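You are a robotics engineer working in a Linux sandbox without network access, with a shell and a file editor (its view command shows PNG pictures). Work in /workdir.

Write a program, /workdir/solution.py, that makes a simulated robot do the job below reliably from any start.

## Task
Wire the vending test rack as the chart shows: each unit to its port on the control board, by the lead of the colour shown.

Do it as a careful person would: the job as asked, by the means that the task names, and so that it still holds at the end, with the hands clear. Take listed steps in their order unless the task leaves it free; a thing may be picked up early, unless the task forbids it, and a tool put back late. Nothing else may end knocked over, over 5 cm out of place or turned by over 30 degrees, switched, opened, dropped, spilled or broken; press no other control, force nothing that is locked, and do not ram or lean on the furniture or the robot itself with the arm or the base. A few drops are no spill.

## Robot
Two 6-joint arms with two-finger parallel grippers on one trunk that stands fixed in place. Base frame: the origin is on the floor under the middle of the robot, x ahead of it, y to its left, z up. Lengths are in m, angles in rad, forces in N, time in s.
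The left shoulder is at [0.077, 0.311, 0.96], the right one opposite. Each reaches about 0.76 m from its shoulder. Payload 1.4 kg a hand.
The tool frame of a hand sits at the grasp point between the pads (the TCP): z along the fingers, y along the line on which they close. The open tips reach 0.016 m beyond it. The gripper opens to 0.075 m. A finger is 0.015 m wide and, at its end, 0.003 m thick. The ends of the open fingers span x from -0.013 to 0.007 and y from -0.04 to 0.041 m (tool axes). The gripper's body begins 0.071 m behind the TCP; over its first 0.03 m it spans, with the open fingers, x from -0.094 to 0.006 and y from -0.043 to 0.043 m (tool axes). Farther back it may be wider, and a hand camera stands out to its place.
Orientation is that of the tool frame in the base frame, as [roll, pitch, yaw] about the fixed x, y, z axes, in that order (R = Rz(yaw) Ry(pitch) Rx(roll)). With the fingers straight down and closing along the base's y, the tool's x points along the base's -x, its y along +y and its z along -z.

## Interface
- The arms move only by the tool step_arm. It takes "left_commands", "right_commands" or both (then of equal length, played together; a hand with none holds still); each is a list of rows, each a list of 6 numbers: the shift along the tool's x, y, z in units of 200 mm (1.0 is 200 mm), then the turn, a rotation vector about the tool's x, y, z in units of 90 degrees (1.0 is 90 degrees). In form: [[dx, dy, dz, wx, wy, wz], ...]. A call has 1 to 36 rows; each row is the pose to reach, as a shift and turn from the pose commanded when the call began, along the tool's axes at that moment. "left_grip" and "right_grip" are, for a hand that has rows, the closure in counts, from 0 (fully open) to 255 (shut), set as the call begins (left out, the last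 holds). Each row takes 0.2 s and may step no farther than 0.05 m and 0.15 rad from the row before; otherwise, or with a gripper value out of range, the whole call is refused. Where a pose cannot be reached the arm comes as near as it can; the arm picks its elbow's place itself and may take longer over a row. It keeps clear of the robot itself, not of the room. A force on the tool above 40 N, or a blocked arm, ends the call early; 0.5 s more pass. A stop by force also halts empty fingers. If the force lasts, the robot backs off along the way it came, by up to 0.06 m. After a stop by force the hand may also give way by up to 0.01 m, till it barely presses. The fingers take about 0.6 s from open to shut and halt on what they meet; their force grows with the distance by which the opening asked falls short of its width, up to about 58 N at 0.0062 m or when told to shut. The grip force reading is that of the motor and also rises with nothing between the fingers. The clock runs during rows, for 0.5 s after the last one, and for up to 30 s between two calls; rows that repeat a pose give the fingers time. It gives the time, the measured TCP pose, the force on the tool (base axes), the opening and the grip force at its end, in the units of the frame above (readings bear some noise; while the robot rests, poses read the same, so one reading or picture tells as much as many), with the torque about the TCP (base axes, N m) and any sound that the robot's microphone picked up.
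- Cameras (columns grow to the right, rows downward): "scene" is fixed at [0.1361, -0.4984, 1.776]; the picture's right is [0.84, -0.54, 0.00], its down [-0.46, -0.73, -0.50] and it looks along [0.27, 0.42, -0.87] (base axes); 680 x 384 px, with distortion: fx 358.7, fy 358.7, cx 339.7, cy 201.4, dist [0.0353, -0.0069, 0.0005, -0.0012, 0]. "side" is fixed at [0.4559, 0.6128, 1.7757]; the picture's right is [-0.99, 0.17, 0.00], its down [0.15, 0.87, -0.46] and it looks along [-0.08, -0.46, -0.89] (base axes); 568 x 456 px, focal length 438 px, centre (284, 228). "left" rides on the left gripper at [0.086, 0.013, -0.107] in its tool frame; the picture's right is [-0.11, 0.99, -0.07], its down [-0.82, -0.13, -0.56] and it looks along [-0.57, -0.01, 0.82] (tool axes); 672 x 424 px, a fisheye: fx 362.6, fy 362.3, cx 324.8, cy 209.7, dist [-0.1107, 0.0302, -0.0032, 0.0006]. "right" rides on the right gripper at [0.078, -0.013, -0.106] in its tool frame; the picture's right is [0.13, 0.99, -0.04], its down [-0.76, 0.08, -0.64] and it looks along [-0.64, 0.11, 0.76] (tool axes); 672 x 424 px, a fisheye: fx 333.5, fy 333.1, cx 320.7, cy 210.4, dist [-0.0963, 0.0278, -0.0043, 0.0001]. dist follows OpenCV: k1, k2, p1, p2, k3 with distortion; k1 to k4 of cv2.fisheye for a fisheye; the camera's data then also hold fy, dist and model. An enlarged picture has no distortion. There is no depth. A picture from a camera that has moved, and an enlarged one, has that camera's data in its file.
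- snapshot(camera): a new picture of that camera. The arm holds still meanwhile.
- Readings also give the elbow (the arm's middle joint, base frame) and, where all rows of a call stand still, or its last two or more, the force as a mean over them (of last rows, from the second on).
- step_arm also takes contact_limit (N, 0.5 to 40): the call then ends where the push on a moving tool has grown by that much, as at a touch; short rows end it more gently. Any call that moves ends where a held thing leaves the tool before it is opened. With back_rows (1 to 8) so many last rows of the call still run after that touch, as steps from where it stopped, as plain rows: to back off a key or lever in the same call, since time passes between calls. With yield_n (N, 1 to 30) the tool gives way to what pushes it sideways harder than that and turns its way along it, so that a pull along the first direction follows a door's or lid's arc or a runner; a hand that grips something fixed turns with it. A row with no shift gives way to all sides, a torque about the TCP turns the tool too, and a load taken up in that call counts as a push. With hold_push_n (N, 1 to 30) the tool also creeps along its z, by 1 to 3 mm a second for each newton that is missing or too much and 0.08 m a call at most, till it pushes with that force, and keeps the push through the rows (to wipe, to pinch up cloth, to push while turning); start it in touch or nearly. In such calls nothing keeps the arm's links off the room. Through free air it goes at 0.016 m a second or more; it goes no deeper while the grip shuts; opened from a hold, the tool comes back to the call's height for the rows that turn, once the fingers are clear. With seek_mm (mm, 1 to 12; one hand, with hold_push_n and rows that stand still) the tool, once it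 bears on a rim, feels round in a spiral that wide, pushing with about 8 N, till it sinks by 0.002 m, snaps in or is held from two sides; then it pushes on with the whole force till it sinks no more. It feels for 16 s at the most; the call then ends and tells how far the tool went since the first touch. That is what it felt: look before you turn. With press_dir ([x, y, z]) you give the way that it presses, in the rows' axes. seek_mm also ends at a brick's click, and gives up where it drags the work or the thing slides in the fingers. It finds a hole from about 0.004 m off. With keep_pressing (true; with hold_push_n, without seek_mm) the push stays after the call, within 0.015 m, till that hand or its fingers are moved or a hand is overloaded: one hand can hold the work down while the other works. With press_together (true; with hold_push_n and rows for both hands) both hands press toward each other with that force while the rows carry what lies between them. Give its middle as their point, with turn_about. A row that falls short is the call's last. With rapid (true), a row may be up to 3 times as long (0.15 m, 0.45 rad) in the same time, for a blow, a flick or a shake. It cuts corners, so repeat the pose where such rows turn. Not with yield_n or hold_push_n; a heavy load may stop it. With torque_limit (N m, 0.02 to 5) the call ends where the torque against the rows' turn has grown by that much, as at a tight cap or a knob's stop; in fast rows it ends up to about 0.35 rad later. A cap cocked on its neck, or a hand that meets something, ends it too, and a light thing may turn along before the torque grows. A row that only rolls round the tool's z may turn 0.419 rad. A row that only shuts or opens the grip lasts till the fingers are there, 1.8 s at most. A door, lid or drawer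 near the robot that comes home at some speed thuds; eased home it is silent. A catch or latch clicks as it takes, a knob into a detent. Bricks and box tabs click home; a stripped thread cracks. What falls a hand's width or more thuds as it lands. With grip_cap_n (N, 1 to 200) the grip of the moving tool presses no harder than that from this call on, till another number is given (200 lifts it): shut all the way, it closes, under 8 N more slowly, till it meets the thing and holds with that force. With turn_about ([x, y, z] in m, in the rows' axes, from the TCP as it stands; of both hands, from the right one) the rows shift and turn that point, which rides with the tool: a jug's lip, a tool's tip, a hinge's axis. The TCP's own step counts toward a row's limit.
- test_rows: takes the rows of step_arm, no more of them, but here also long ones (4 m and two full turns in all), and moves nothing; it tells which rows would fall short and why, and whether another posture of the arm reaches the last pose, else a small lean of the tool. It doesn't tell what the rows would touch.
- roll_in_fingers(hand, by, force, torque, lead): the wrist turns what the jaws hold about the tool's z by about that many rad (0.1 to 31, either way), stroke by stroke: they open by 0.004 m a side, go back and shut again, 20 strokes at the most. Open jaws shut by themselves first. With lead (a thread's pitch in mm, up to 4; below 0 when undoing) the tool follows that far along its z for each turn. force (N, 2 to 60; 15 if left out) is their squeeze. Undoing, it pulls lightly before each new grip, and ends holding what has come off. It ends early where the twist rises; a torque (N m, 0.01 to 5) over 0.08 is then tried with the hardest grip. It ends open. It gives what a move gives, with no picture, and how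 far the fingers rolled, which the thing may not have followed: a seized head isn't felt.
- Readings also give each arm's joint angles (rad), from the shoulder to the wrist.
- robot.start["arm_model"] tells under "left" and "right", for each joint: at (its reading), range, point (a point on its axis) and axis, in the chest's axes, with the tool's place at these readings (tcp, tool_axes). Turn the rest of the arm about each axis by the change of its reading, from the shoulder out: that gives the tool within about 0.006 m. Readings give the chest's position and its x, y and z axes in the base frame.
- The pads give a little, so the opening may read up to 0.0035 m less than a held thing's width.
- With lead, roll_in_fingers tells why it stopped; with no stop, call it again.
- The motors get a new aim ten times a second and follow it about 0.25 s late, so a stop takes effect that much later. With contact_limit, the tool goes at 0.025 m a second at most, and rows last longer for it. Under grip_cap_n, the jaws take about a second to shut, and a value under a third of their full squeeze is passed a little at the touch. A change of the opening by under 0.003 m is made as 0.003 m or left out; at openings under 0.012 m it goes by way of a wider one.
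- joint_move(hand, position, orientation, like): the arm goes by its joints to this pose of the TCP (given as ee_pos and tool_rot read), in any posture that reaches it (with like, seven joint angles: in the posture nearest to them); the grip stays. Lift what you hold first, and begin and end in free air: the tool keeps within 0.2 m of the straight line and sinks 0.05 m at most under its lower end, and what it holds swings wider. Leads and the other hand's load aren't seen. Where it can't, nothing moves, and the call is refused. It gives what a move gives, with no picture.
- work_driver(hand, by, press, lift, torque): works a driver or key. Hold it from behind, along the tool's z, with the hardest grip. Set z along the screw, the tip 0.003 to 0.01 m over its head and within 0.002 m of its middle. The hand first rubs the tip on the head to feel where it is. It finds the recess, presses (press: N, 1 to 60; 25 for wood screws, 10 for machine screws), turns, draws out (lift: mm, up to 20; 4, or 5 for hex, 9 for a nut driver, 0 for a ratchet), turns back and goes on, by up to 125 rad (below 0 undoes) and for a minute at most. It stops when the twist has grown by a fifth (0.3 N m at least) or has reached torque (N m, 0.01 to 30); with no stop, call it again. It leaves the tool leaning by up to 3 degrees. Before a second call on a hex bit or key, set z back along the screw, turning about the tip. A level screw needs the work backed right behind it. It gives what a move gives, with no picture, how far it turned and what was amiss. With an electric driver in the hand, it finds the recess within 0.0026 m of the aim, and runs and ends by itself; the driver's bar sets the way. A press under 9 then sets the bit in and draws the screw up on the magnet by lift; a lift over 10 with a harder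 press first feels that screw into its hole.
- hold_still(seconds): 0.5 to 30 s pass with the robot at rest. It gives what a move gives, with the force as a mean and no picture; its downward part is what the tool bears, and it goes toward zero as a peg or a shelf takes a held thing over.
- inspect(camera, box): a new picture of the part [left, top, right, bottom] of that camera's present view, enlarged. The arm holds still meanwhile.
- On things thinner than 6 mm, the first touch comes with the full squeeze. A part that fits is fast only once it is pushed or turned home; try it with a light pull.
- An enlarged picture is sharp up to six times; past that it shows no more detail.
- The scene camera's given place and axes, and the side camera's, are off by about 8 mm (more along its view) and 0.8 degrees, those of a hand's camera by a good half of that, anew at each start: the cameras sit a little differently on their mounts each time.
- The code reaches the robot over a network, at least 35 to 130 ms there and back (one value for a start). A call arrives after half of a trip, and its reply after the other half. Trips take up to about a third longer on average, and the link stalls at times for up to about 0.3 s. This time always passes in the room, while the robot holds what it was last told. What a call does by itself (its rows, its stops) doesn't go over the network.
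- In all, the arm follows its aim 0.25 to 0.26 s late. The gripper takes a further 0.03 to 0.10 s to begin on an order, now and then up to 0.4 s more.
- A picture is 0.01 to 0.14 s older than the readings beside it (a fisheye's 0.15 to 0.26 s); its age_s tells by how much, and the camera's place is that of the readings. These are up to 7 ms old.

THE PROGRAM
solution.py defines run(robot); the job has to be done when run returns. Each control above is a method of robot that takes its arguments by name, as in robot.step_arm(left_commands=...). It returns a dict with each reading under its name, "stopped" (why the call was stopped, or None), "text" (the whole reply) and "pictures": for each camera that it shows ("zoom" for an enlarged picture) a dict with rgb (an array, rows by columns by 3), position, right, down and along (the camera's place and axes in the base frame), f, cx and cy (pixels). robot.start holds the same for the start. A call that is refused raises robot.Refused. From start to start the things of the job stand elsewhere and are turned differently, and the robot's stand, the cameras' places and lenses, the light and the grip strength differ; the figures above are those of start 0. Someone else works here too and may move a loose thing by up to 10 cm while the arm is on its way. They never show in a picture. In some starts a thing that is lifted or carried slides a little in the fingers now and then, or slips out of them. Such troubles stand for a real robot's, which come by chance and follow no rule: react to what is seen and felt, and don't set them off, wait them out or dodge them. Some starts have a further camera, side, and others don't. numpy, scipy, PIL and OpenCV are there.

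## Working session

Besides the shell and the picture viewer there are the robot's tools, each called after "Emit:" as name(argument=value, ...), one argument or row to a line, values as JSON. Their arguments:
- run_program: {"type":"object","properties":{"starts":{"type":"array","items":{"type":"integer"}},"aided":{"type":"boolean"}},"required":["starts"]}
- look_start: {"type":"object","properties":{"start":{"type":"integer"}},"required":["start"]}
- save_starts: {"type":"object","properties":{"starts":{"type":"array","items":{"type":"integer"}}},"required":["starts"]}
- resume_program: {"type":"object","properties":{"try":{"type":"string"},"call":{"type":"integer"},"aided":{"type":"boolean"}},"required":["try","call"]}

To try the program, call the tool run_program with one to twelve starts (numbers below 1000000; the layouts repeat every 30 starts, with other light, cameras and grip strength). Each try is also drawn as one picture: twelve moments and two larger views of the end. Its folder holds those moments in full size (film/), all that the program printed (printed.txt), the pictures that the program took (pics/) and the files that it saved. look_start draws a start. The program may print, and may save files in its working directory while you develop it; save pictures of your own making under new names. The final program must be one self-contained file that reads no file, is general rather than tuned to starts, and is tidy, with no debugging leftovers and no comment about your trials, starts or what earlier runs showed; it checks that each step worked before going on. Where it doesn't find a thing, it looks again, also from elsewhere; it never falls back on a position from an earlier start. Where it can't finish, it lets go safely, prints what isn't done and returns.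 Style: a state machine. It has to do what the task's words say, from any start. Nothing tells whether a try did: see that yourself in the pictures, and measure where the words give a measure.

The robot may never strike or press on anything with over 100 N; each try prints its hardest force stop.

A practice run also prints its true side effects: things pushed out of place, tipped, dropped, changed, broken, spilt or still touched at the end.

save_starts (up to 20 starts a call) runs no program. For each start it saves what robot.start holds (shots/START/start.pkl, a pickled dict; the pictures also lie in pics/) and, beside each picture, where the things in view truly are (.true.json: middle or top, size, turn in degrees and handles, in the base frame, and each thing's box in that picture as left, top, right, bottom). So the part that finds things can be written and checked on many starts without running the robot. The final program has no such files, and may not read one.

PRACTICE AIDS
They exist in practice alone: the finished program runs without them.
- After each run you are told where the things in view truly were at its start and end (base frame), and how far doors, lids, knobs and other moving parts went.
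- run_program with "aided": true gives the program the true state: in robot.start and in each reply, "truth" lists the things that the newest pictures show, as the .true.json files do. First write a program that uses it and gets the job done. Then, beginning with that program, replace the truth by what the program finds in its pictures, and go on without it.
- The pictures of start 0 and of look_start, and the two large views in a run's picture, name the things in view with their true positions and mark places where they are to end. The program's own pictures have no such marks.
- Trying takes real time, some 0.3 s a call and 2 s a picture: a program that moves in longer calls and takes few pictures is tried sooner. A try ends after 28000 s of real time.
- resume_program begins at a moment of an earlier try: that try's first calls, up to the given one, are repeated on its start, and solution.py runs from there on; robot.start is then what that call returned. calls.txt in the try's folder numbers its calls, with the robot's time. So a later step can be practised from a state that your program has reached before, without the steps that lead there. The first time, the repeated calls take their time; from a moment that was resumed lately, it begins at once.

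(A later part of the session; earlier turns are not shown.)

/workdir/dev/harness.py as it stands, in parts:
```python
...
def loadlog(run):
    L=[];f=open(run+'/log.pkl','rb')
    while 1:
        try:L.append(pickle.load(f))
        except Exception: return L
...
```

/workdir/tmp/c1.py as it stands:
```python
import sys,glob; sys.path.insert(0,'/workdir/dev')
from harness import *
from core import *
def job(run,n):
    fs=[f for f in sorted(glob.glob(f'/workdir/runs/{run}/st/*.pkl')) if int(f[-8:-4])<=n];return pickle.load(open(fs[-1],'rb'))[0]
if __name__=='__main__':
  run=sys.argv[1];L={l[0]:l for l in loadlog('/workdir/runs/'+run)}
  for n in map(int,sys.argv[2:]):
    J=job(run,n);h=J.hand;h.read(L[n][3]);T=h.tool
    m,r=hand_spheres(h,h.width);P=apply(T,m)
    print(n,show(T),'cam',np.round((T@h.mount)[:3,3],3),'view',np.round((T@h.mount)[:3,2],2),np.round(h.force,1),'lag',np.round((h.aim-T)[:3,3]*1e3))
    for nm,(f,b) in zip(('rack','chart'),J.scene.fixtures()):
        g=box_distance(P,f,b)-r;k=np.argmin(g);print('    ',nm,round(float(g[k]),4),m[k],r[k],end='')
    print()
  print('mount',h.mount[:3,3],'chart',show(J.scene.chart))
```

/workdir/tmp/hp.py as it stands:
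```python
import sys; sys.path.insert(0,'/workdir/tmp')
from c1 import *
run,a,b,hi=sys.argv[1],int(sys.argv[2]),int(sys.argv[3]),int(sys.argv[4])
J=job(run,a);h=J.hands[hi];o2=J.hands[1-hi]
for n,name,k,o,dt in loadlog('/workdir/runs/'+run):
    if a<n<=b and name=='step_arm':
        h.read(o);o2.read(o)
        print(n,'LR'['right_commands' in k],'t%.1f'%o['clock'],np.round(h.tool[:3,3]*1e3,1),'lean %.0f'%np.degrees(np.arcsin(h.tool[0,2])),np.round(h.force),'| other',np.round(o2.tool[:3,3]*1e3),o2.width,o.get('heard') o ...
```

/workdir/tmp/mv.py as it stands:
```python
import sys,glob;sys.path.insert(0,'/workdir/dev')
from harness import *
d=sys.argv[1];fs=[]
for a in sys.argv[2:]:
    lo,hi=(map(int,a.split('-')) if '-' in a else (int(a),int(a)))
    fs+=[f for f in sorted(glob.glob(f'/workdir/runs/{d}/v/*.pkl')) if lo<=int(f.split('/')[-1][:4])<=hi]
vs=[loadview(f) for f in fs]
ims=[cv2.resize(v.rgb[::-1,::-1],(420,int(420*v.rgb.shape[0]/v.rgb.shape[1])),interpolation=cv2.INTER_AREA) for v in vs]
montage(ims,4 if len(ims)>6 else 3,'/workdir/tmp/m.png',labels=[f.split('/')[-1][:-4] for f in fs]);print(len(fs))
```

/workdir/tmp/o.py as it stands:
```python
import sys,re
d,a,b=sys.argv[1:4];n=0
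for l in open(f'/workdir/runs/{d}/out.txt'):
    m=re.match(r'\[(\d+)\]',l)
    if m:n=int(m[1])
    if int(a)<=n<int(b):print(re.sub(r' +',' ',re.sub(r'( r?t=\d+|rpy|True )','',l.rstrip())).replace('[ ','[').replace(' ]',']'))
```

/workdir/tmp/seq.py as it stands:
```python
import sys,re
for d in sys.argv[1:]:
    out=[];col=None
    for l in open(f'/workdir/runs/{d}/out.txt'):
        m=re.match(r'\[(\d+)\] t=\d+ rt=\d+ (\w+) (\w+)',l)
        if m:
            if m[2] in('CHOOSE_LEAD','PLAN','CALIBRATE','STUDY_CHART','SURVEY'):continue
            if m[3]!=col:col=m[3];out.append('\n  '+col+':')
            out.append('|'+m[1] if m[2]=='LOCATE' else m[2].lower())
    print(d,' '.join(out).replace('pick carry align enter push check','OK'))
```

```bash
cd /workdir && python3 tmp/hp.py 041_start38 449 480 0 | cut -c1-150; python3 tmp/hp.py 041_start38 527 552 0 | cut -c1-150; python3 tmp/hp.py 041_start38 595 612 0 | cut -c1-150; echo 68;python3 tmp/o.py 041_start68 445 500 | grep "tip_rack\|pull" | cut -c1-150
```

```text
450 R t551.5 [-269.5  422.4  269.3] lean 20 [-2. -1. -1.] | other [  99. -383.   53.] 0.0124 
451 L t555.3 [112.6 246.9 163.4] lean 39 [10. -2.  1.] | other [  99. -383.   54.] 0.0124 
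452 L t557.4 [103.5 247.4 125.3] lean 40 [ 6. -1.  0.] | other [  99. -383.   54.] 0.0124 
453 L t558.4 [ 99.2 249.4 126.1] lean 38 [10. -1.  2.] | other [  99. -383.   53.] 0.0124 
454 L t559.2 [ 98.7 249.  126.1] lean 39 [ 9. -1.  3.] | other [  99. -383.   54.] 0.0124 
455 L t560.1 [ 98.1 249.6 125.8] lean 39 [11. -2.  3.] | other [  99. -383.   54.] 0.0124 
456 L t561.1 [ 97.8 251.1 126.3] lean 39 [10. -2. -1.] | other [  99. -383.   54.] 0.0124 
457 L t562.0 [ 96.  248.9 126.3] lean 39 [10.  0.  2.] | other [  99. -383.   54.] 0.0124 
458 L t562.8 [ 95.8 248.9 126.8] lean 39 [14. -1.  1.] | other [  99. -383.   54.] 0.0124 
459 L t563.8 [ 95.1 249.3 127.6] lean 38 [17. -2.  1.] | other [  99. -383.   53.] 0.0124 
460 L t564.7 [ 94.2 249.6 127.1] lean 38 [6. 1. 2.] | other [  99. -383.   54.] 0.0124 
461 L t565.7 [ 93.7 249.3 127.2] lean 39 [5. 3. 2.] | other [  99. -383.   54.] 0.0124 
462 L t566.6 [ 93.6 249.5 128. ] lean 39 [17. -0.  2.] | other [  99. -383.   54.] 0.0124 
463 L t567.4 [ 93.2 249.7 127.5] lean 39 [11.  1.  1.] | other [  99. -383.   54.] 0.0124 
464 L t568.3 [ 93.2 249.7 127.5] lean 39 [15. -1.  2.] | other [  99. -383.   54.] 0.0124 
465 L t569.1 [ 92.7 249.7 127.6] lean 39 [11.  3.  2.] | other [  99. -383.   54.] 0.0124 
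466 L t569.9 [ 90.9 250.9 128.9] lean 38 [16. -1.  2.] | other [  99. -383.   54.] 0.0124 
467 L t570.8 [ 90.9 250.1 129.4] lean 39 [19. -1.  2.] | other [  99. -383.   54.] 0.0124 
468 L t571.7 [ 89.2 250.4 129.6] lean 38 [7. 0. 4.] | other [  99. -383.   54.] 0.0124 
469 L t572.6 [ 85.3 250.4 132.5] lean 38 [11.  1.  3.] | other [  99. -383.   54.] 0.0124 
470 R t573.6 [ 85.3 250.3 132.6] lean 38 [14.  0.  3.] | other [  98. -409.   52.] 0.0124 
471 R t574.7 [ 85.4 250.3 132.7] lean 38 [13.  1.  2.] | other [  98. -437.   52.] 0.0124 
472 R t575.7 [ 85.3 250.3 132.6] lean 38 [11.  2.  3.] | other [  99. -467.   52.] 0.0124 
473 R t576.8 [ 85.4 250.4 132.8] lean 38 [14.  0.  3.] | other [  98. -453.   67.] 0.0124 
474 R t577.9 [ 85.4 250.4 132.8] lean 38 [14.  0.  3.] | other [  98. -437.   90.] 0.0124 
475 R t578.9 [ 85.4 250.4 132.8] lean 38 [12.  1.  3.] | other [  96. -421.  109.] 0.0124 
476 R t580.0 [ 85.3 250.4 132.8] lean 38 [14.  0.  3.] | other [  97. -404.  132.] 0.0124 
477 R t581.0 [ 85.3 250.4 132.8] lean 38 [13.  0.  3.] | other [  94. -404.  154.] 0.0124 
478 R t582.1 [ 85.3 250.3 132.8] lean 38 [12. -0.  4.] | other [  88. -398.  169.] 0.0124 
479 R t583.1 [ 85.3 250.4 132.8] lean 38 [13.  0.  3.] | other [  93. -399.  164.] 0.0124 
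480 L t587.4 [110.1 247.7 118.2] lean 38 [-3.  1. -1.] | other [  93. -399.  163.] 0.0124 
528 R t654.9 [-270.8  421.7  269.8] lean 20 [ 1.  1. -1.] | other [ 133. -415.   49.] 0.0123 
530 L t658.5 [111.6 251.4 159.5] lean 38 [-3.  1. -2.] | other [ 133. -415.   49.] 0.0123 
531 L t660.6 [102.5 250.3 126.4] lean 40 [14. -3. -1.] | other [ 133. -415.   49.] 0.0123 
532 L t661.7 [ 97.1 252.2 126.4] lean 38 [-1.  1.  1.] | other [ 133. -415.   49.] 0.0123 
533 L t662.5 [ 97.4 251.8 126.8] lean 38 [10. -1.  3.] | other [ 133. -415.   49.] 0.0123 
534 L t663.5 [ 96.7 254.5 127.5] lean 38 [16. -3.  1.] | other [ 133. -415.   49.] 0.0123 
535 L t664.3 [ 96.2 252.6 127.5] lean 39 [14. -2.  2.] | other [ 133. -415.   49.] 0.0123 
536 L t665.1 [ 91.9 253.1 129.7] lean 38 [ 8. -0.  3.] | other [ 133. -415.   49.] 0.0123 
537 L t666.0 [ 91.6 253.1 130.4] lean 38 [13. -1.  1.] | other [ 133. -415.   49.] 0.0123 
538 L t666.8 [ 91.2 251.9 130.4] lean 39 [13. -1.  1.] | other [ 133. -415.   49.] 0.0123 
539 L t667.7 [ 90.7 252.  129.6] lean 38 [4. 0. 3.] | other [ 133. -415.   49.] 0.0123 
540 L t668.6 [ 90.3 251.9 129.8] lean 39 [6. 2. 1.] | other [ 133. -415.   49.] 0.0123 
541 L t669.4 [ 89.1 252.4 131. ] lean 38 [11. -1.  1.] | other [ 133. -415.   49.] 0.0123 
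542 L t670.2 [ 88.9 252.7 131.4] lean 39 [16. -1.  2.] | other [ 133. -415.   49.] 0.0123 
543 L t671.1 [ 87.7 252.9 131. ] lean 38 [5. 2. 1.] | other [ 133. -415.   49.] 0.0123 
544 L t671.9 [ 87.8 252.4 131.6] lean 39 [13. -1.  2.] | other [ 133. -415.   49.] 0.0123 
545 R t673.0 [ 87.8 252.4 131.6] lean 39 [13.  0. -1.] | other [ 134. -442.   50.] 0.0123 
546 R t674.0 [ 87.8 252.4 131.6] lean 39 [13.  0.  0.] | other [ 133. -468.   48.] 0.0123 
547 R t675.1 [ 87.8 252.4 131.6] lean 39 [14. -2.  2.] | other [ 132. -455.   64.] 0.0123 
548 R t676.1 [ 87.8 252.6 131.6] lean 39 [15. -1.  2.] | other [ 133. -438.   91.] 0.0123 
549 R t677.2 [ 87.8 252.4 131.6] lean 39 [14. -1.  1.] | other [ 132. -422.  113.] 0.0123 
550 R t678.2 [ 87.8 252.4 131.6] lean 39 [14. -0.  1.] | other [ 129. -406.  135.] 0.0123 
551 R t679.4 [ 87.8 252.4 131.6] lean 39 [13. -0.  1.] | other [ 120. -404.  153.] 0.0123 
552 R t680.4 [ 87.8 252.4 131.6] lean 39 [13. -1.  1.] | other [ 112. -404.  169.] 0.0123 
596 R t740.7 [-272.6  419.4  270.1] lean 20 [-1. -1. -1.] | other [  99. -381.   49.] 0.0123 
598 L t744.4 [121.7 239.1 195.5] lean 43 [-1.  1.  3.] | other [ 100. -381.   50.] 0.0123 
599 L t746.4 [101.9 240.7 144.3] lean 42 [ 4. -1. -0.] | other [  99. -381.   50.] 0.0123 
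600 L t747.5 [ 86.8 242.4 139.7] lean 39 [13. -3.  2.] | other [  99. -381.   50.] 0.0123 
601 L t748.3 [ 64.1 243.6 142. ] lean 37 [ 9. -2.  1.] | other [  99. -381.   50.] 0.0123 
602 R t749.4 [ 63.9 243.8 141.2] lean 37 [ 2. -1.  1.] | other [ 106. -401.   57.] 0.0123 
603 R t750.4 [ 63.9 243.9 141.1] lean 37 [ 3. -1.  2.] | other [ 114. -425.   65.] 0.0123 
604 R t751.5 [ 63.9 243.8 141.2] lean 37 [ 2. -0.  1.] | other [ 120. -449.   73.] 0.0123 
605 R t752.5 [ 63.9 243.9 141.1] lean 37 [ 2. -1.  1.] | other [ 126. -471.   81.] 0.0123 
606 R t753.6 [ 63.9 243.9 141.1] lean 37 [ 2. -0.  0.] | other [ 126. -458.   92.] 0.0123 
607 R t754.6 [ 63.9 243.9 141.2] lean 37 [ 3. -0.  1.] | other [ 128. -440.  114.] 0.0123 
608 R t755.7 [ 63.9 243.9 141.1] lean 37 [ 3. -1.  1.] | other [ 130. -424.  137.] 0.0123 
609 R t756.7 [ 63.9 243.9 141.2] lean 37 [ 2. -1.  2.] | other [ 132. -409.  161.] 0.0123 
610 R t757.8 [ 63.9 244.  141.2] lean 37 [2. 1. 2.] | other [ 123. -408.  186.] 0.0123 
611 R t758.8 [ 63.9 244.  141.2] lean 37 [ 3. -1.  1.] | other [ 110. -404.  197.] 0.0123 
612 R t759.8 [ 63.9 244.1 141.3] lean 37 [4. 0. 1.] | other [ 120. -405.  190.] 0.0123 
68
 pull False [98. -373. 147.]
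 tip_rack 11.0 [96.1 248.7 127.2] lag 0.071 [9. 0. 2.] 0.012
 tip_rack 12.0 [95.8 248.5 128.] lag 0.076 [15. 0. 2.] 0.012
 tip_rack 13.0 [95.6 248.4 128.1] lag 0.082 [20. -1. 1.] 0.012
 tip_rack 14.0 [94.6 249.1 127.9] lag 0.086 [14. -1. -0.] 0.012
 tip_rack 15.0 [94. 248.9 128.] lag 0.091 [7. 3. 2.] 0.012
 tip_rack 16.0 [93.7 249.2 128.5] lag 0.096 [16. 0. 2.] 0.012
 tip_rack 17.0 [92.5 249.3 128.6] lag 0.100 [6. 2. 1.] 0.012
 tip_rack 18.0 [91.9 249.6 129.7] lag 0.104 [21. -3. 0.] 0.012
 tip_rack 19.0 [91.9 249.5 129.4] lag 0.108 [18. -1. 3.] 0.012
 tip_rack 20.0 [91.2 249.5 129.8] lag 0.113 [17. -0. 2.] 0.012
 tip_rack 21.0 [86.2 249.4 132.5] lag 0.114 [9. 3. 3.] 0.012
 tip_rack 21.0 [83.5 249.9 135.2] lag 0.099 [11. -1. 3.] 0.012
 pull [125. -471. 51.]
 pull [95. -426. 450.]
```

```bash
cd /workdir
cat tmp/fr.py; sed -n 11,20p dev/p2_rack.py; python3 tmp/fr.py 041 | cut -c1-200
```

```text
import sys,re,glob
for d in sorted(sum([glob.glob(f'/workdir/runs/{p}*') for p in sys.argv[1:]],[])):
    o=d[14:];seq=[]
    for l in open(d+'/out.txt'):
        m=re.match(r'\s+tip_rack ([\d.]+) \[(.*?)\] lag',l)
        if m:seq.append((float(m[1]),*map(float,m[2].split())));continue
        if seq and '!!' not in l:
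            a,b=seq[0],seq[-1];o+=f" {'B' if a[1]<30 else 'F'} z{a[3]:.0f} {b[0]:.0f}N d({b[1]-a[1]:.0f},{b[3]-a[3]:.0f})";seq=[]
        m=re.match(r'\[(\d+)\] t=\d+ rt=\d+ (FREE|HOIST|DRAG|PUT_BACK|WITHDRAW|RECOVER) (\w)',l)
        if m:o+=f'\n  {m[1]} {m[2]} {m[3]}'
        elif ' pull ' in l:o+=' '+re.sub(r'[. ]+',' ',l.strip()[5:]).replace('True','1').replace('False','0')
        elif 'RACK up' in l:o+=' '+l.strip()[8:]
        elif '!!' in l and 'snap' not in l:o+=' !'+l.strip()[3:60]
        elif 'FREED' in l or 'Error' in l:o+=' '+l.strip()
    print(o)
RACK_PARTS = np.array([[[-0.003, -0.315, 0], [0.098, 0.315, 0.012]], [[0, 0.225, 0], [0.088, 0.310, 0.124]],
                       [[-0.007, 0.232, 0.082], [0, 0.302, 0.118]], [[0, 0.138, 0], [0.088, 0.217, 0.084]],
                       [[0, -0.080, 0], [0.088, 0.131, 0.082]], [[0.02, -0.070, 0], [0.08, 0.210, 0.097]],
                       [[0, -0.164, 0], [0.088, -0.088, 0.110]], [[-0.007, -0.160, 0.083], [0, -0.092, 0.103]],
                       [[0, -0.240, 0], [0.088, -0.172, 0.106]], [[0, -0.307, 0], [0.088, -0.250, 0.083]],
                       [[0.024, -0.299, 0], [0.064, -0.259, 0.098]]])


def rims(rectangles):
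    """Points on the rims of rectangles (middle and half size, in y and z), with the outward direction at each."""
041_start1
  222 HOIST y 1 [ 73 402 451 ]
  328 DRAG w 1 [ 10 -400 35 ]
  354 HOIST w 0 [ 118 -424 128 ]
  360 FREE w F z126 18N d(-8,5) 1 [ 119 -467 46 ] 0 [ 111 -396 152 ]
  389 FREE w
  389 PUT_BACK w
  405 DRAG w
  409 WITHDRAW w
  423 DRAG w 0 [ 33 -370 37 ]
  434 FREE w F z125 16N d(-5,4) 0 [ 39 -373 28 ] 0 [ 35 -343 69 ]
  459 FREE w B z99 15N d(12,13) 0 [ 30 -372 30 ] 0 [ 38 -347 74 ]
  483 FREE w F z123 17N d(-8,6) 0 [ 32 -381 27 ] 0 [ 37 -348 74 ]
  511 FREE w
  511 PUT_BACK w
  527 DRAG w
  531 WITHDRAW w
  545 DRAG w 0 [ 33 -339 20 ]
  553 FREE w F z124 18N d(-9,5) 1 [ -10 -461 33 ] 1 [ 74 -426 455 ] !right None thud [ -70.4 -333.9  261.6] rpy[-179.7   20.2 
  635 DRAG r 1 [ 8 -436 34 ]
  663 DRAG r 1 [ 10 -439 37 ]
  692 DRAG r 1 [ 10 -437 35 ]
  720 DRAG r 1 [ 9 -439 36 ]
  748 DRAG r 1 [ 10 -436 36 ]
  776 DRAG r 1 [ 9 -437 36 ]
  804 DRAG r 1 [ 11 -436 36 ]
  832 DRAG r 1 [ 10 -437 36 ]
  860 DRAG r 1 [ 10 -437 36 ]
  888 DRAG r 1 [ 8 -437 35 ]
041_start30
  219 HOIST y 1 [ 39 410 457 ]
  308 HOIST w 0 [ 194 -285 73 ]
  312 FREE w F z123 15N d(-9,6) 1 [ 200 -469 48 ] 1 [ 115 -431 454 ]
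  440 HOIST r 1 [ 147 -449 446 ]
041_start36
  198 DRAG y 1 [ 58 399 35 ]
  227 HOIST y 1 [108 406 449 ]
  315 HOIST w !right stopped in row 1 (right hand): the held thing left  0 [ 109 -355 90 ]
  319 FREE w
  319 PUT_BACK w
  335 DRAG w 0 [ -37 -292 34 ]
  344 FREE w B z101 16N d(12,4) 0 [ -37 -322 32 ] 0 [ -8 -336 53 ]
  372 FREE w F z125 19N d(-9,6) 0 [ 5 -344 20 ] 0 [ 3 -345 20 ]
  398 FREE w B z106 18N d(7,1) 0 [ 22 -365 20 ] 0 [ 29 -356 46 ]
  425 FREE w
  425 PUT_BACK w !right stopped in row 2 (right hand): the force on the too
  441 DRAG w !right stopped in row 3 (right hand): the force on the too !right stopped in row 7 (right hand): the force on the too !right stopped in row 7 (right hand): the force on the too
  445 WITHDRAW w
  484 DRAG w !right stopped in row 9 (right hand): the force on the too
  486 WITHDRAW w
  525 DRAG w !right stopped in row 3 (right hand): the force on the too !right stopped in row 5 (right hand): the force on the too !right stopped in row 6 (right hand): the force on the too
  529 WITHDRAW w
  569 DRAG w !right stopped in row 2 (right hand): the force on the too !right stopped in row 6 (right hand): the force on the too !right stopped in row 6 (right hand): the force on the too
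  573 WITHDRAW w
  612 DRAG w !right stopped in row 4 (right hand): the force on the too
  615 WITHDRAW w
  639 DRAG w !right stopped in row 2 (right hand): the force on the too !right stopped in row 5 (right hand): the force on the too !right stopped in row 5 (right hand): the force on the too
  643 WITHDRAW w
  654 HOIST r 1 [ 97 -421 447 ]
041_start38
  193 DRAG y 1 [ 19 399 32 ]
  218 HOIST y 0 [ 98 394 176 ]
  226 FREE y F z109 20N d(-15,8) 1 [122 466 52 ] 1 [ 97 425 449 ]
  283 WITHDRAW y
  386 DRAG w 1 [ 8 -401 34 ]
  416 DRAG w 1 [ 15 -383 37 ]
  442 HOIST w 0 [ 72 -378 147 ]
  449 FREE w F z127 22N d(-10,6) 1 [ 99 -467 52 ] 0 [ 93 -399 164 ]
  482 FREE w
  482 PUT_BACK w
  498 DRAG w 1 [ 27 -374 36 ]
  520 HOIST w 0 [ 111 -412 151 ]
  527 FREE w F z129 17N d(-3,1) 1 [ 133 -468 48 ] 0 [ 126 -407 177 ]
  556 FREE w B z97 25N d(26,19) 1 [ 101 -469 49 ] 0 [ 96 -403 193 ]
  595 FREE w 1 [ 81 -462 50 ] 0 [ 78 -396 159 ]
  615 FREE w
  615 PUT_BACK w
  636 DRAG w
  640 WITHDRAW w
  654 DRAG w
  658 WITHDRAW w
  672 DRAG w
  676 WITHDRAW w
  690 DRAG r 1 [ 9 -438 34 ]
  725 DRAG r 1 [ 10 -438 34 ]
  761 DRAG r 1 [ 9 -439 34 ]
  792 WITHDRAW r
  806 DRAG r 1 [ 9 -439 32 ]
  842 DRAG r 1 [ 9 -441 34 ]
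  877 DRAG r 1 [ 8 -439 32 ]
  906 DRAG r 1 [ 8 -439 32 ]
  941 DRAG r 1 [ 8 -439 32 ]
  985 DRAG r 1 [ 8 -441 32 ]
041_start50
  189 HOIST y 1 [135 405 454 ]
  293 HOIST w 1 [ 125 -404 448 ]
  399 DRAG r 1 [ 62 -438 33 ]
  424 HOIST r 1 [ 101 -429 455 ]
041_start59
  198 DRAG y 0 [156 309 23 ]
  207 FREE y F z110 19N d(-8,4) 1 [144 467 31 ] 1 [113 432 452 ]
  263 HOIST y 1 [ 75 409 455 ]
  348 HOIST w 1 [ 89 -392 451 ]
  454 DRAG r 1 [ 12 -441 35 ]
  479 HOIST r 1 [ 79 -403 453 ]
041_start66
  199 DRAG y 1 [ 60 399 33 ]
  222 HOIST y 1 [104 407 451 ]
  313 HOIST w 0 [ 91 -352 80 ]
  317 FREE w F z127 23N d(-8,5) 0 [ 96 -379 42 ] 0 [ 88 -353 85 ]
  349 FREE w
  349 PUT_BACK w
  365 DRAG w
  369 WITHDRAW w
  383 DRAG w 0 [ -31 -308 33 ]
  392 FREE w B z102 19N d(12,9) 0 [ -30 -341 32 ] 0 [ -5 -347 51 ]
  422 FREE w F z125 20N d(-7,6) 0 [ 22 -357 30 ] 0 [ 25 -357 30 ]
  448 FREE w B z100 22N d(13,4) 0 [ 31 -372 28 ] 0 [ 46 -348 78 ]
  477 FREE w
  477 PUT_BACK w
  510 DRAG w 0 [ -23 -290 34 ]
  519 FREE w B z99 23N d(14,16) 0 [ -26 -293 35 ] 0 [ -2 -314 54 ]
  551 FREE w F z123 18N d(-9,6) 0 [ 19 -332 19 ] 0 [ 19 -332 19 ]
  576 FREE w B z101 23N d(12,6) 0 [ 27 -334 19 ] 0 [ 27 -334 20 ]
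  604 FREE w
  604 PUT_BACK w !right stopped in row 2 (right hand): the force on the too
  642 DRAG w !right stopped in row 8 (right hand): the force on the too !right stopped in row 7 (right hand): the force on the too !right stopped in row 7 (right hand): the force on the too !right sto
  646 WITHDRAW w
  661 DRAG w 0 [-67 115 18 ]
  671 FREE w
041_start68
  196 DRAG y 1 [ 17 399 33 ]
  223 HOIST y 0 [105 407 171 ]
  232 FREE y F z109 18N d(-8,6) 1 [157 469 48 ] 1 [ 84 421 454 ]
  413 DRAG w
  415 WITHDRAW w
  429 DRAG w 1 [ 18 -381 39 ]
  454 HOIST w 0 [ 98 -373 147 ]
  461 FREE w F z127 21N d(-13,8) 1 [ 125 -471 51 ] 1 [ 95 -426 450 ]
  592 DRAG r 1 [ 20 -440 34 ]
  617 HOIST r 1 [ 75 -422 449 ]
041_start80
  206 WITHDRAW y
  217 HOIST y 1 [ 99 389 453 ]
  335 HOIST w 1 [ 145 -408 453 ]
  530 HOIST r 1 [ 135 -461 452 ]
  563 WITHDRAW r
  657 WITHDRAW r
  677 WITHDRAW r
  737 WITHDRAW r
041_start83
  195 HOIST y 1 [136 408 453 ]
  302 DRAG w 1 [ 58 -400 35 ]
  328 HOIST w 1 [ 94 -403 452 ]
  432 DRAG r 1 [ 19 -436 33 ]
  459 HOIST r 1 [ 80 -423 451 ]
041_start86
  59 RECOVER b
  212 WITHDRAW y
  225 HOIST y 0 [175 313 41 ]
  227 FREE y F z108 17N d(-9,7) 1 [160 463 52 ] 1 [115 432 450 ]
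  356 HOIST w 1 [ 145 -409 451 ]
  443 HOIST r 1 [ 146 -423 447 ]
041_start89
  190 DRAG y 1 [ 99 398 32 ]
  256 DRAG w 1 [ 53 -398 34 ]
  279 WITHDRAW w
  290 HOIST w 1 [ 94 -401 451 ]
  377 DRAG r 1 [ 9 -440 33 ]
  400 HOIST r 1 [ 91 -402 451 ]
```

```bash
cd /workdir && python3 tmp/mv.py 041_start66 305-306 354-365 482-494 && python3 tmp/o.py 041_start66 600 680 | grep -v "plan_grasp None\|CHOOSE\|LOCATE\|confirm\|tip_rack" | cut -c1-250; tail -3 runs/041_start66/out.txt
```

```text
15
[604] FREE white None
[604] PUT_BACK white None ([120.8 -269.2 7.] [-0. 4. 5.], [85.3 -411.6 7.] [0. 0. -20.])
 !! right stopped in row 2 (right hand): the force on the tool passed its limit at 46 N (the readings are from after the stop); the commanded pose is now the measured one None [-94.8 -272.1 59.] [-173.2 28.1 163.8] [-1.3 0.4 1.6]
[632] PLAN_DRAG white None
 plan_grasp (twist [0. 0. 0.] hold [-8. 0. 12.6] [180. 30. 180.] open 0.034 plug [-49.4 -312. 3.5] [0. 0. -32.4], [20. -400. 12.] [0. 0. -16.2])
[642] DRAG white None ([125.3 -268.8 8.] [0. 5. 7.], [91.9 -333.4 8.] [0. -3. 10.])
 !! right stopped in row 8 (right hand): the force on the tool passed its limit at 49 N (the readings are from after the stop); the commanded pose is now the measured one None [-35.5 -311.9 97.7] [176.4 34. 145.5] [0.4 0.4 0.]
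 !! right stopped in row 7 (right hand): the force on the tool passed its limit at 44 N (the readings are from after the stop); the commanded pose is now the measured one None [-36.3 -311.7 97.5] [178.2 35.6 146.9] [-1. 0.3 2.7]
 !! right stopped in row 7 (right hand): the force on the tool passed its limit at 46 N (the readings are from after the stop); the commanded pose is now the measured one None [-36.1 -312.7 97.9] [179. 36. 147.6] [-1. -0.6 0.5]
 !! right stopped in row 7 (right hand): the force on the tool passed its limit at 46 N (the readings are from after the stop); the commanded pose is now the measured one None [-35. -314.5 97.7] [179.6 36.5 148.2] [0.4 0.7 2.4]
 settle False [21.2 -6.7 77.7]
[646] WITHDRAW white None
[651] PLAN_DRAG white None
 plan_grasp (twist [0. 0. 0.] hold [-11.5 0. 9.8] [180. 46. 180.] open 0.034 plug [-50. 124.4 3.5] [0. 0. -1.8], [20. -400. 12.] [0. 0. -0.9])
[661] DRAG white None ([124.3 -268.9 7.] [0. 4. 6.], [91.9 -333.4 8.] [0. -3. 10.])
 settle [1.6 0.6 0.1]
 pull False [-67. 115. 18.]
[671] FREE white None
 sight_rack False
Traceback (most recent call last):
 File "/workdir/dev/dbg.py", line 43, in loop
 try: state=state()
 ~~~~~^^
 File "/workdir/dev/core.py", line 1529, in free
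 if self.drive([self.loaded(target, target[:3, 3], push)]) or enough:
 ~~~~~~~~~~^^^^^^^^^^^^^^^^^^^^^^^^^^^^^^^^^^^^^^^^^^^^
 File "/workdir/dev/dbg.py", line 23, in drive
 r=_d(s,*a,**k)
 File "/workdir/dev/core.py", line 858, in drive
 reply = self.robot.step_arm(**{self.name + "_commands": rows}, **options)
 File "/workdir/dev/harness.py", line 10, in f
 t=time.time();o=getattr(s.r,name)(**k);s.n+=1;s.last=o;s.clock=o.get('clock',s.clock)
 ~~~~~~~~~~~~~~~~~^^^^^
Refused: row 6 steps farther than a row can; nothing moved
END ['A', 'B', 'BILLS', 'COINS', 'E', 'KEYPAD'] 6
Refused: row 6 steps farther than a row can; nothing moved
END ['A', 'B', 'BILLS', 'COINS', 'E', 'KEYPAD'] 6
```

View /workdir/tmp/m.png

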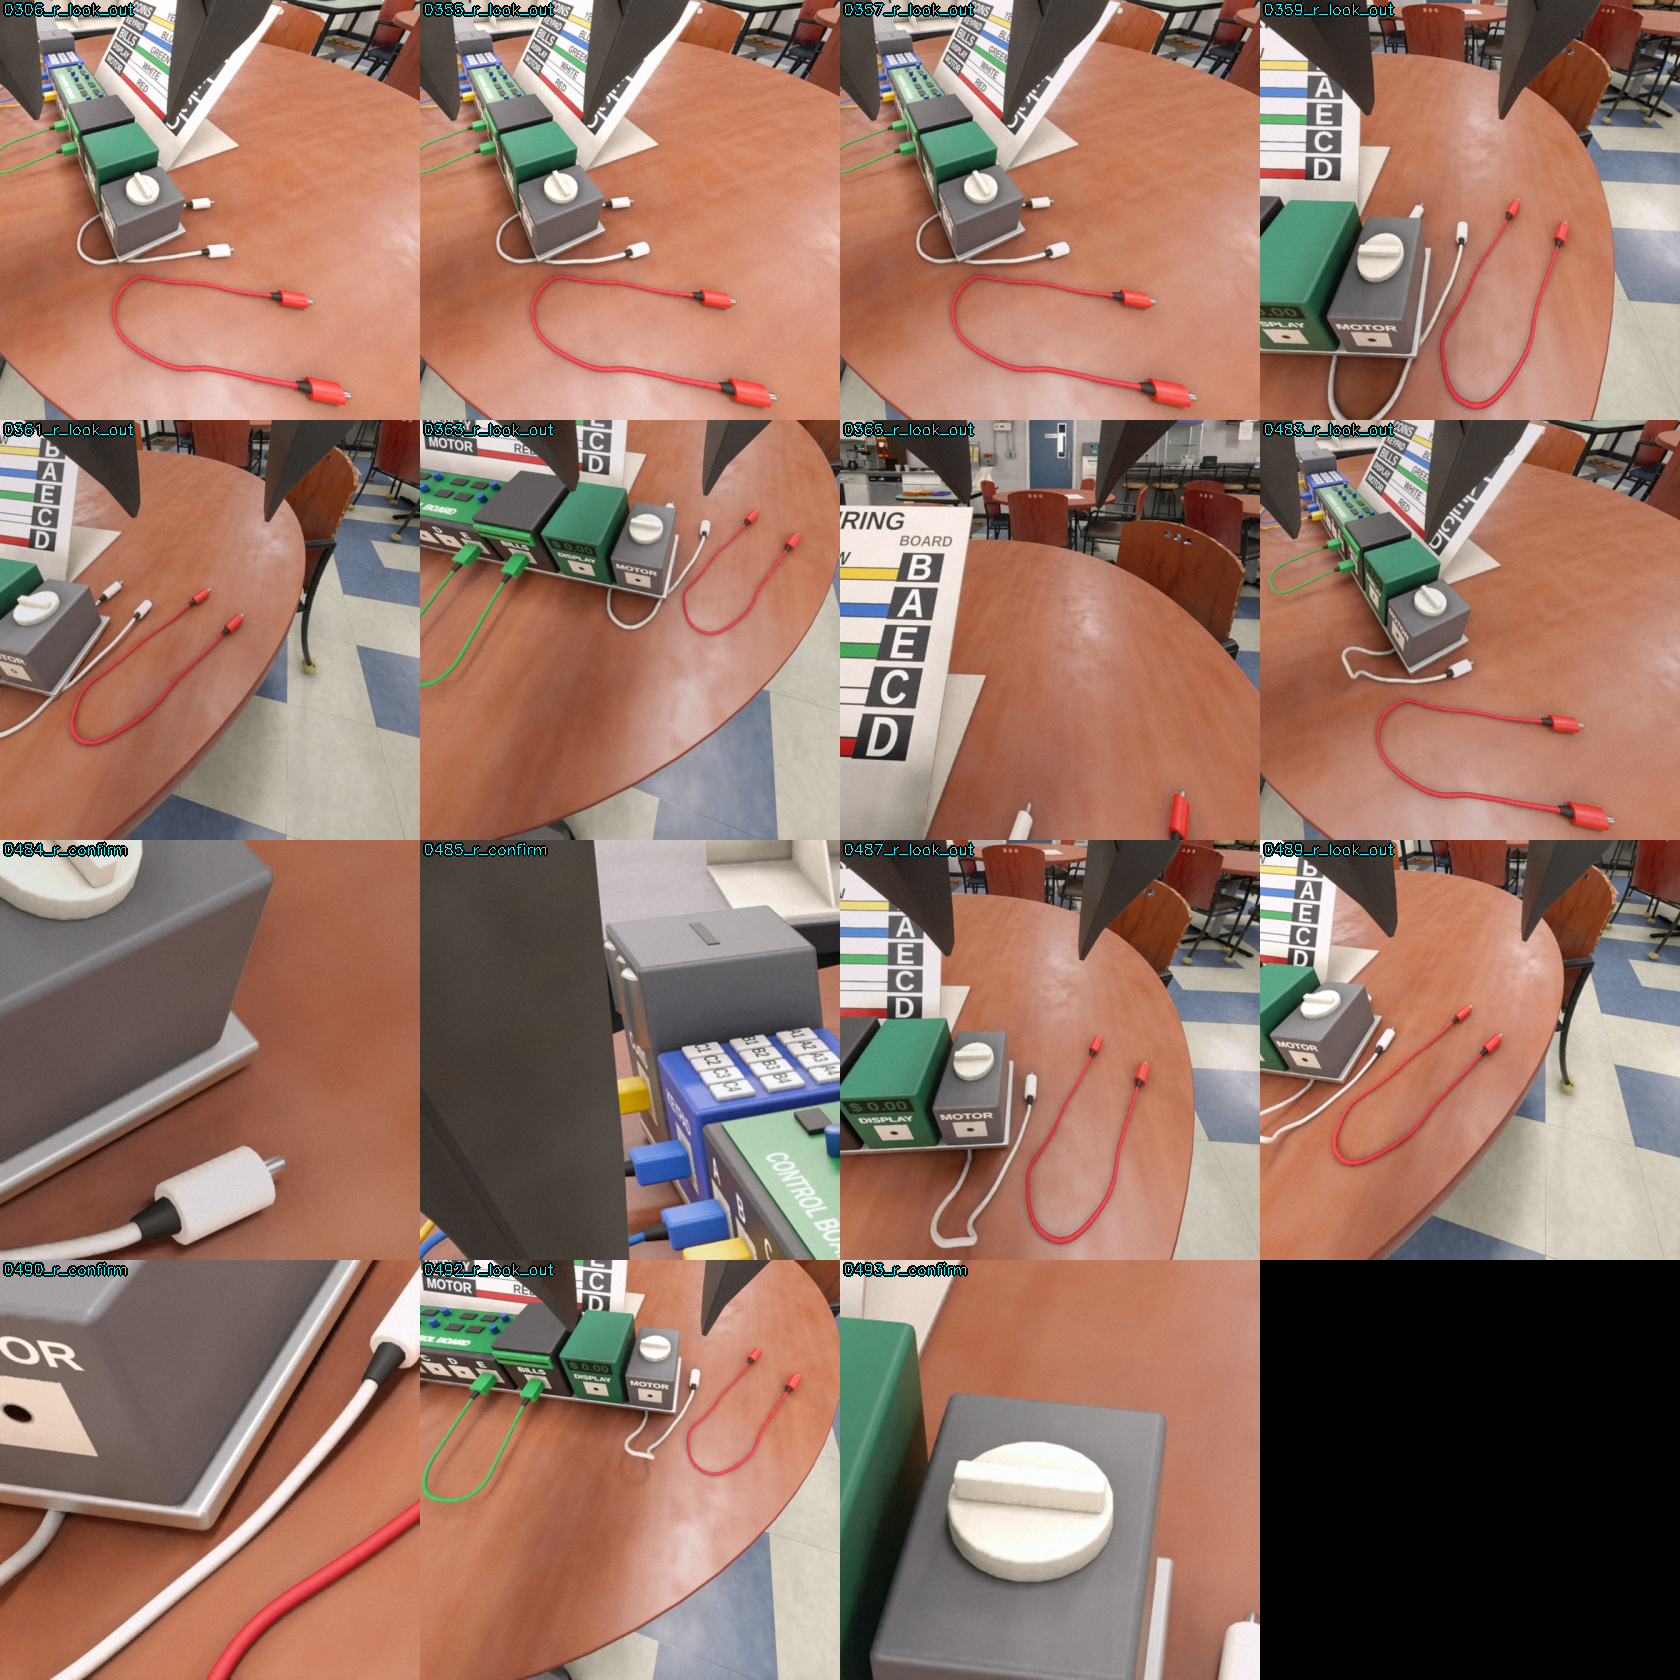

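```bash
cd /workdir && cat > tmp/raw.py <<'E'
import sys; sys.path.insert(0,'/workdir/tmp')
from c1 import *
run,a,b=sys.argv[1],int(sys.argv[2]),int(sys.argv[3])
for n,name,k,o,dt in loadlog('/workdir/runs/'+run):
    if a<=n<=b and name in('step_arm','joint_move'):
        h='right' if 'right_commands' in k or k.get('hand')=='right' else 'left'
        R=np.array(k.get(h+'_commands',[[0]*6]))
        print(n,'t%.0f'%o['clock'],name[0],h[0],len(R),np.round(R[-1]*[200,200,200,90,90,90]),k.get(h+'_grip',''),np.round(np.delete(o[h+'_joint angles'],2),2),np.round(o[h+'_ee_pos'],3),o[h+'_width'],np.round(o[h+'_contact_force']),(o['stopped'] or '')[:18],'OOR'*('out of reach' in o['text']))
E
python3 tmp/raw.py 041_start66 602 611; python3 tmp/raw.py 041_start66 641 648; echo; python3 tmp/raw.py 041_start36 424 431;python3 tmp/raw.py 041_start36 440 446; ls runs/041_start36/film runs/041_start66/film
```

```text
602 t704 s l 18 [ 92. -12. -89.   6.  12.  11.]  [0.86 0.93 1.33 0.01 2.34 0.6 ] [ 0.522 -0.091  0.845] 0.012 [ 2. -2. -1.]  
603 t705 s l 3 [-53.  -3. -28.   0.  -0.  -0.]  [0.86 0.83 1.26 0.18 2.33 0.6 ] [ 0.52  -0.088  0.905] 0.012 [-2.  2. -2.]  
604 t709 s l 17 [ -26.  547. -236.   -1.   41.    4.]  [-0.64 -0.16  1.88  1.11  1.35 -0.57] [0.282 0.45  1.001] 0.012 [-2. -1. -1.]  
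605 t714 s r 20 [ 65.  70. -77.  -0.   0.   0.]  [0.25 0.46 2.07 0.18 1.93 0.46] [ 0.449 -0.243  0.799] 0.0019 [-24.   2.  29.]  
606 t714 s r 2 [18.  1. 21.  0.  0. -0.]  [0.26 0.46 2.07 0.23 1.93 0.46] [ 0.436 -0.243  0.798] 0.002 [-1.  0.  2.] stopped in row 2 ( 
607 t716 s r 3 [ 0.  0.  0.  0. -0.  0.] 201 [0.26 0.46 2.07 0.2  1.93 0.46] [ 0.444 -0.242  0.799] 0.0159 [-2. -0.  2.]  
608 t717 s r 5 [-24.  -6. -44.  -0.  -0.   0.]  [0.25 0.34 2.02 0.36 1.93 0.45] [ 0.444 -0.244  0.846] 0.0159 [-1.  0. -2.]  
609 t720 s r 8 [-195.  -34.  -53.  -14.    1.  -15.] 0 [-0.01  0.7   0.83  1.1   1.57 -0.04] [ 0.572 -0.308  0.998] 0.075 [-5. -1. -3.]  
611 t723 s r 11 [ 49.   0. -33. -25.   4. -60.] 0 [-0.04  0.64  0.87  1.42  1.25 -1.19] [ 0.515 -0.306  1.004] 0.075 [ 0. -0.  0.]  
641 t750 s r 11 [-19. -53.  17.  25.  -4.  60.] 0 [-0.01  0.7   0.82  1.11  1.57 -0.04] [ 0.571 -0.307  1.002] 0.075 [-4.  0. -2.]  
643 t754 s r 8 [175.  33. 143.  15.  -4.  29.] 139 [0.11 0.45 1.93 0.24 1.9  0.56] [ 0.495 -0.283  0.838] 0.0341 [0. 0. 0.] stopped in row 8 ( 
644 t756 s r 7 [61. -9. 53.  2.  4. -2.]  [0.13 0.44 1.94 0.22 1.94 0.55] [ 0.495 -0.283  0.837] 0.0341 [-1.  0.  3.] stopped in row 7 ( 
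645 t758 s r 7 [62. -7. 52.  1.  6. -1.]  [0.13 0.44 1.94 0.22 1.95 0.54] [ 0.495 -0.284  0.838] 0.0341 [-1. -1.  0.] stopped in row 7 ( 
646 t760 s r 7 [63. -5. 51.  1.  6. -0.]  [0.13 0.45 1.94 0.22 1.96 0.53] [ 0.496 -0.286  0.838] 0.0341 [0. 1. 2.] stopped in row 7 ( 
647 t761 s r 3 [ 0.  0.  0.  0. -0. -0.] 91 [0.13 0.44 1.94 0.22 1.97 0.54] [ 0.494 -0.289  0.838] 0.0477 [-3. -0.  7.]  
648 t762 s r 5 [-30.  -1. -40.  -0.  -0.   0.]  [0.12 0.38 1.87 0.36 1.95 0.54] [ 0.497 -0.286  0.875] 0.0481 [ 2.  2. -0.]  

424 t501 s l 3 [-53.  -4. -28.   0.  -0.  -0.]  [0.88 0.76 1.43 0.07 2.31 0.58] [ 0.501 -0.085  0.896] 0.012 [-5.  8. -1.]  
425 t506 s l 17 [ -31.  532. -244.   -3.   41.    2.]  [-0.63 -0.15  1.88  1.11  1.35 -0.55] [0.285 0.448 1.001] 0.012 [-2. -3. -3.]  
426 t510 s r 19 [ 93.  47. -65.  -0.   0.   0.]  [0.22 0.48 2.01 0.02 2.02 0.48] [ 0.506 -0.255  0.825] 0.0013 [-19.   2.  26.]  
427 t511 s r 2 [18.  1. 20.  0.  0. -0.]  [0.23 0.48 2.   0.04 2.06 0.46] [ 0.502 -0.257  0.826] 0.0011 [0. 1. 3.] stopped in row 2 ( 
428 t512 s r 3 [ 0.  0.  0.  0. -0.  0.] 204 [0.23 0.48 2.01 0.03 2.06 0.45] [ 0.503 -0.26   0.827] 0.0148 [-4.  0.  6.]  
429 t514 s r 5 [-35.  -5. -36.  -0.  -0.   0.]  [0.22 0.39 1.95 0.17 2.03 0.46] [ 0.503 -0.258  0.866] 0.0151 [-0.  0. -2.]  
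430 t518 s r 15 [-98. -53. -67. -51.  13. -78.] 0 [-0.06  0.65  0.9   1.44  1.23 -1.24] [ 0.507 -0.309  0.99 ] 0.0746 [-3.  1. -2.]  
440 t531 s r 6 [  32. -138.  -11.   -4.    0.   -9.] 0 [-0.33  0.81  0.7   1.22  1.34 -0.51] [ 0.552 -0.452  0.98 ] 0.0746 [-1.  1. -1.]  
442 t535 s r 9 [ 91. 210. 177.  21. -13.  33.] 139 [ 0.23  0.5   2.02 -0.06  2.08  0.55] [ 0.518 -0.255  0.828] 0.0353 [-19.  -2.  24.]  
443 t536 s r 4 [25.  0. 23. -0.  1. -1.]  [ 0.24  0.5   2.02 -0.07  2.14  0.55] [ 0.518 -0.258  0.832] 0.0346 [-1.  3.  3.] stopped in row 3 ( 
444 t538 s r 7 [72. -3. 32. -3.  9. -4.]  [ 0.25  0.5   2.02 -0.08  2.16  0.54] [ 0.518 -0.259  0.832] 0.0346 [-0.  1.  2.] stopped in row 7 ( 
445 t540 s r 7 [73. -1. 31. -3. 10. -3.]  [ 0.26  0.5   2.02 -0.08  2.17  0.53] [ 0.519 -0.258  0.832] 0.0346 [-0.  2.  2.] stopped in row 7 ( 
446 t542 s r 3 [ 0.  0.  0.  0.  0. -0.] 90 [ 0.25  0.5   2.02 -0.1   2.14  0.53] [ 0.522 -0.255  0.832] 0.0484 [-2.  1.  4.]  
runs/041_start36/film:
00_0s.png
01_41s.png
02_85s.png
03_108s.png
04_153s.png
05_212s.png
06_295s.png
07_408s.png
08_564s.png
09_663s.png
10_779s.png
11_875s.png

runs/041_start66/film:
00_0s.png
01_40s.png
02_70s.png
03_106s.png
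04_152s.png
05_192s.png
06_265s.png
07_327s.png
08_458s.png
09_630s.png
10_699s.png
11_799s.png
```

View /workdir/runs/041_start36/film.png

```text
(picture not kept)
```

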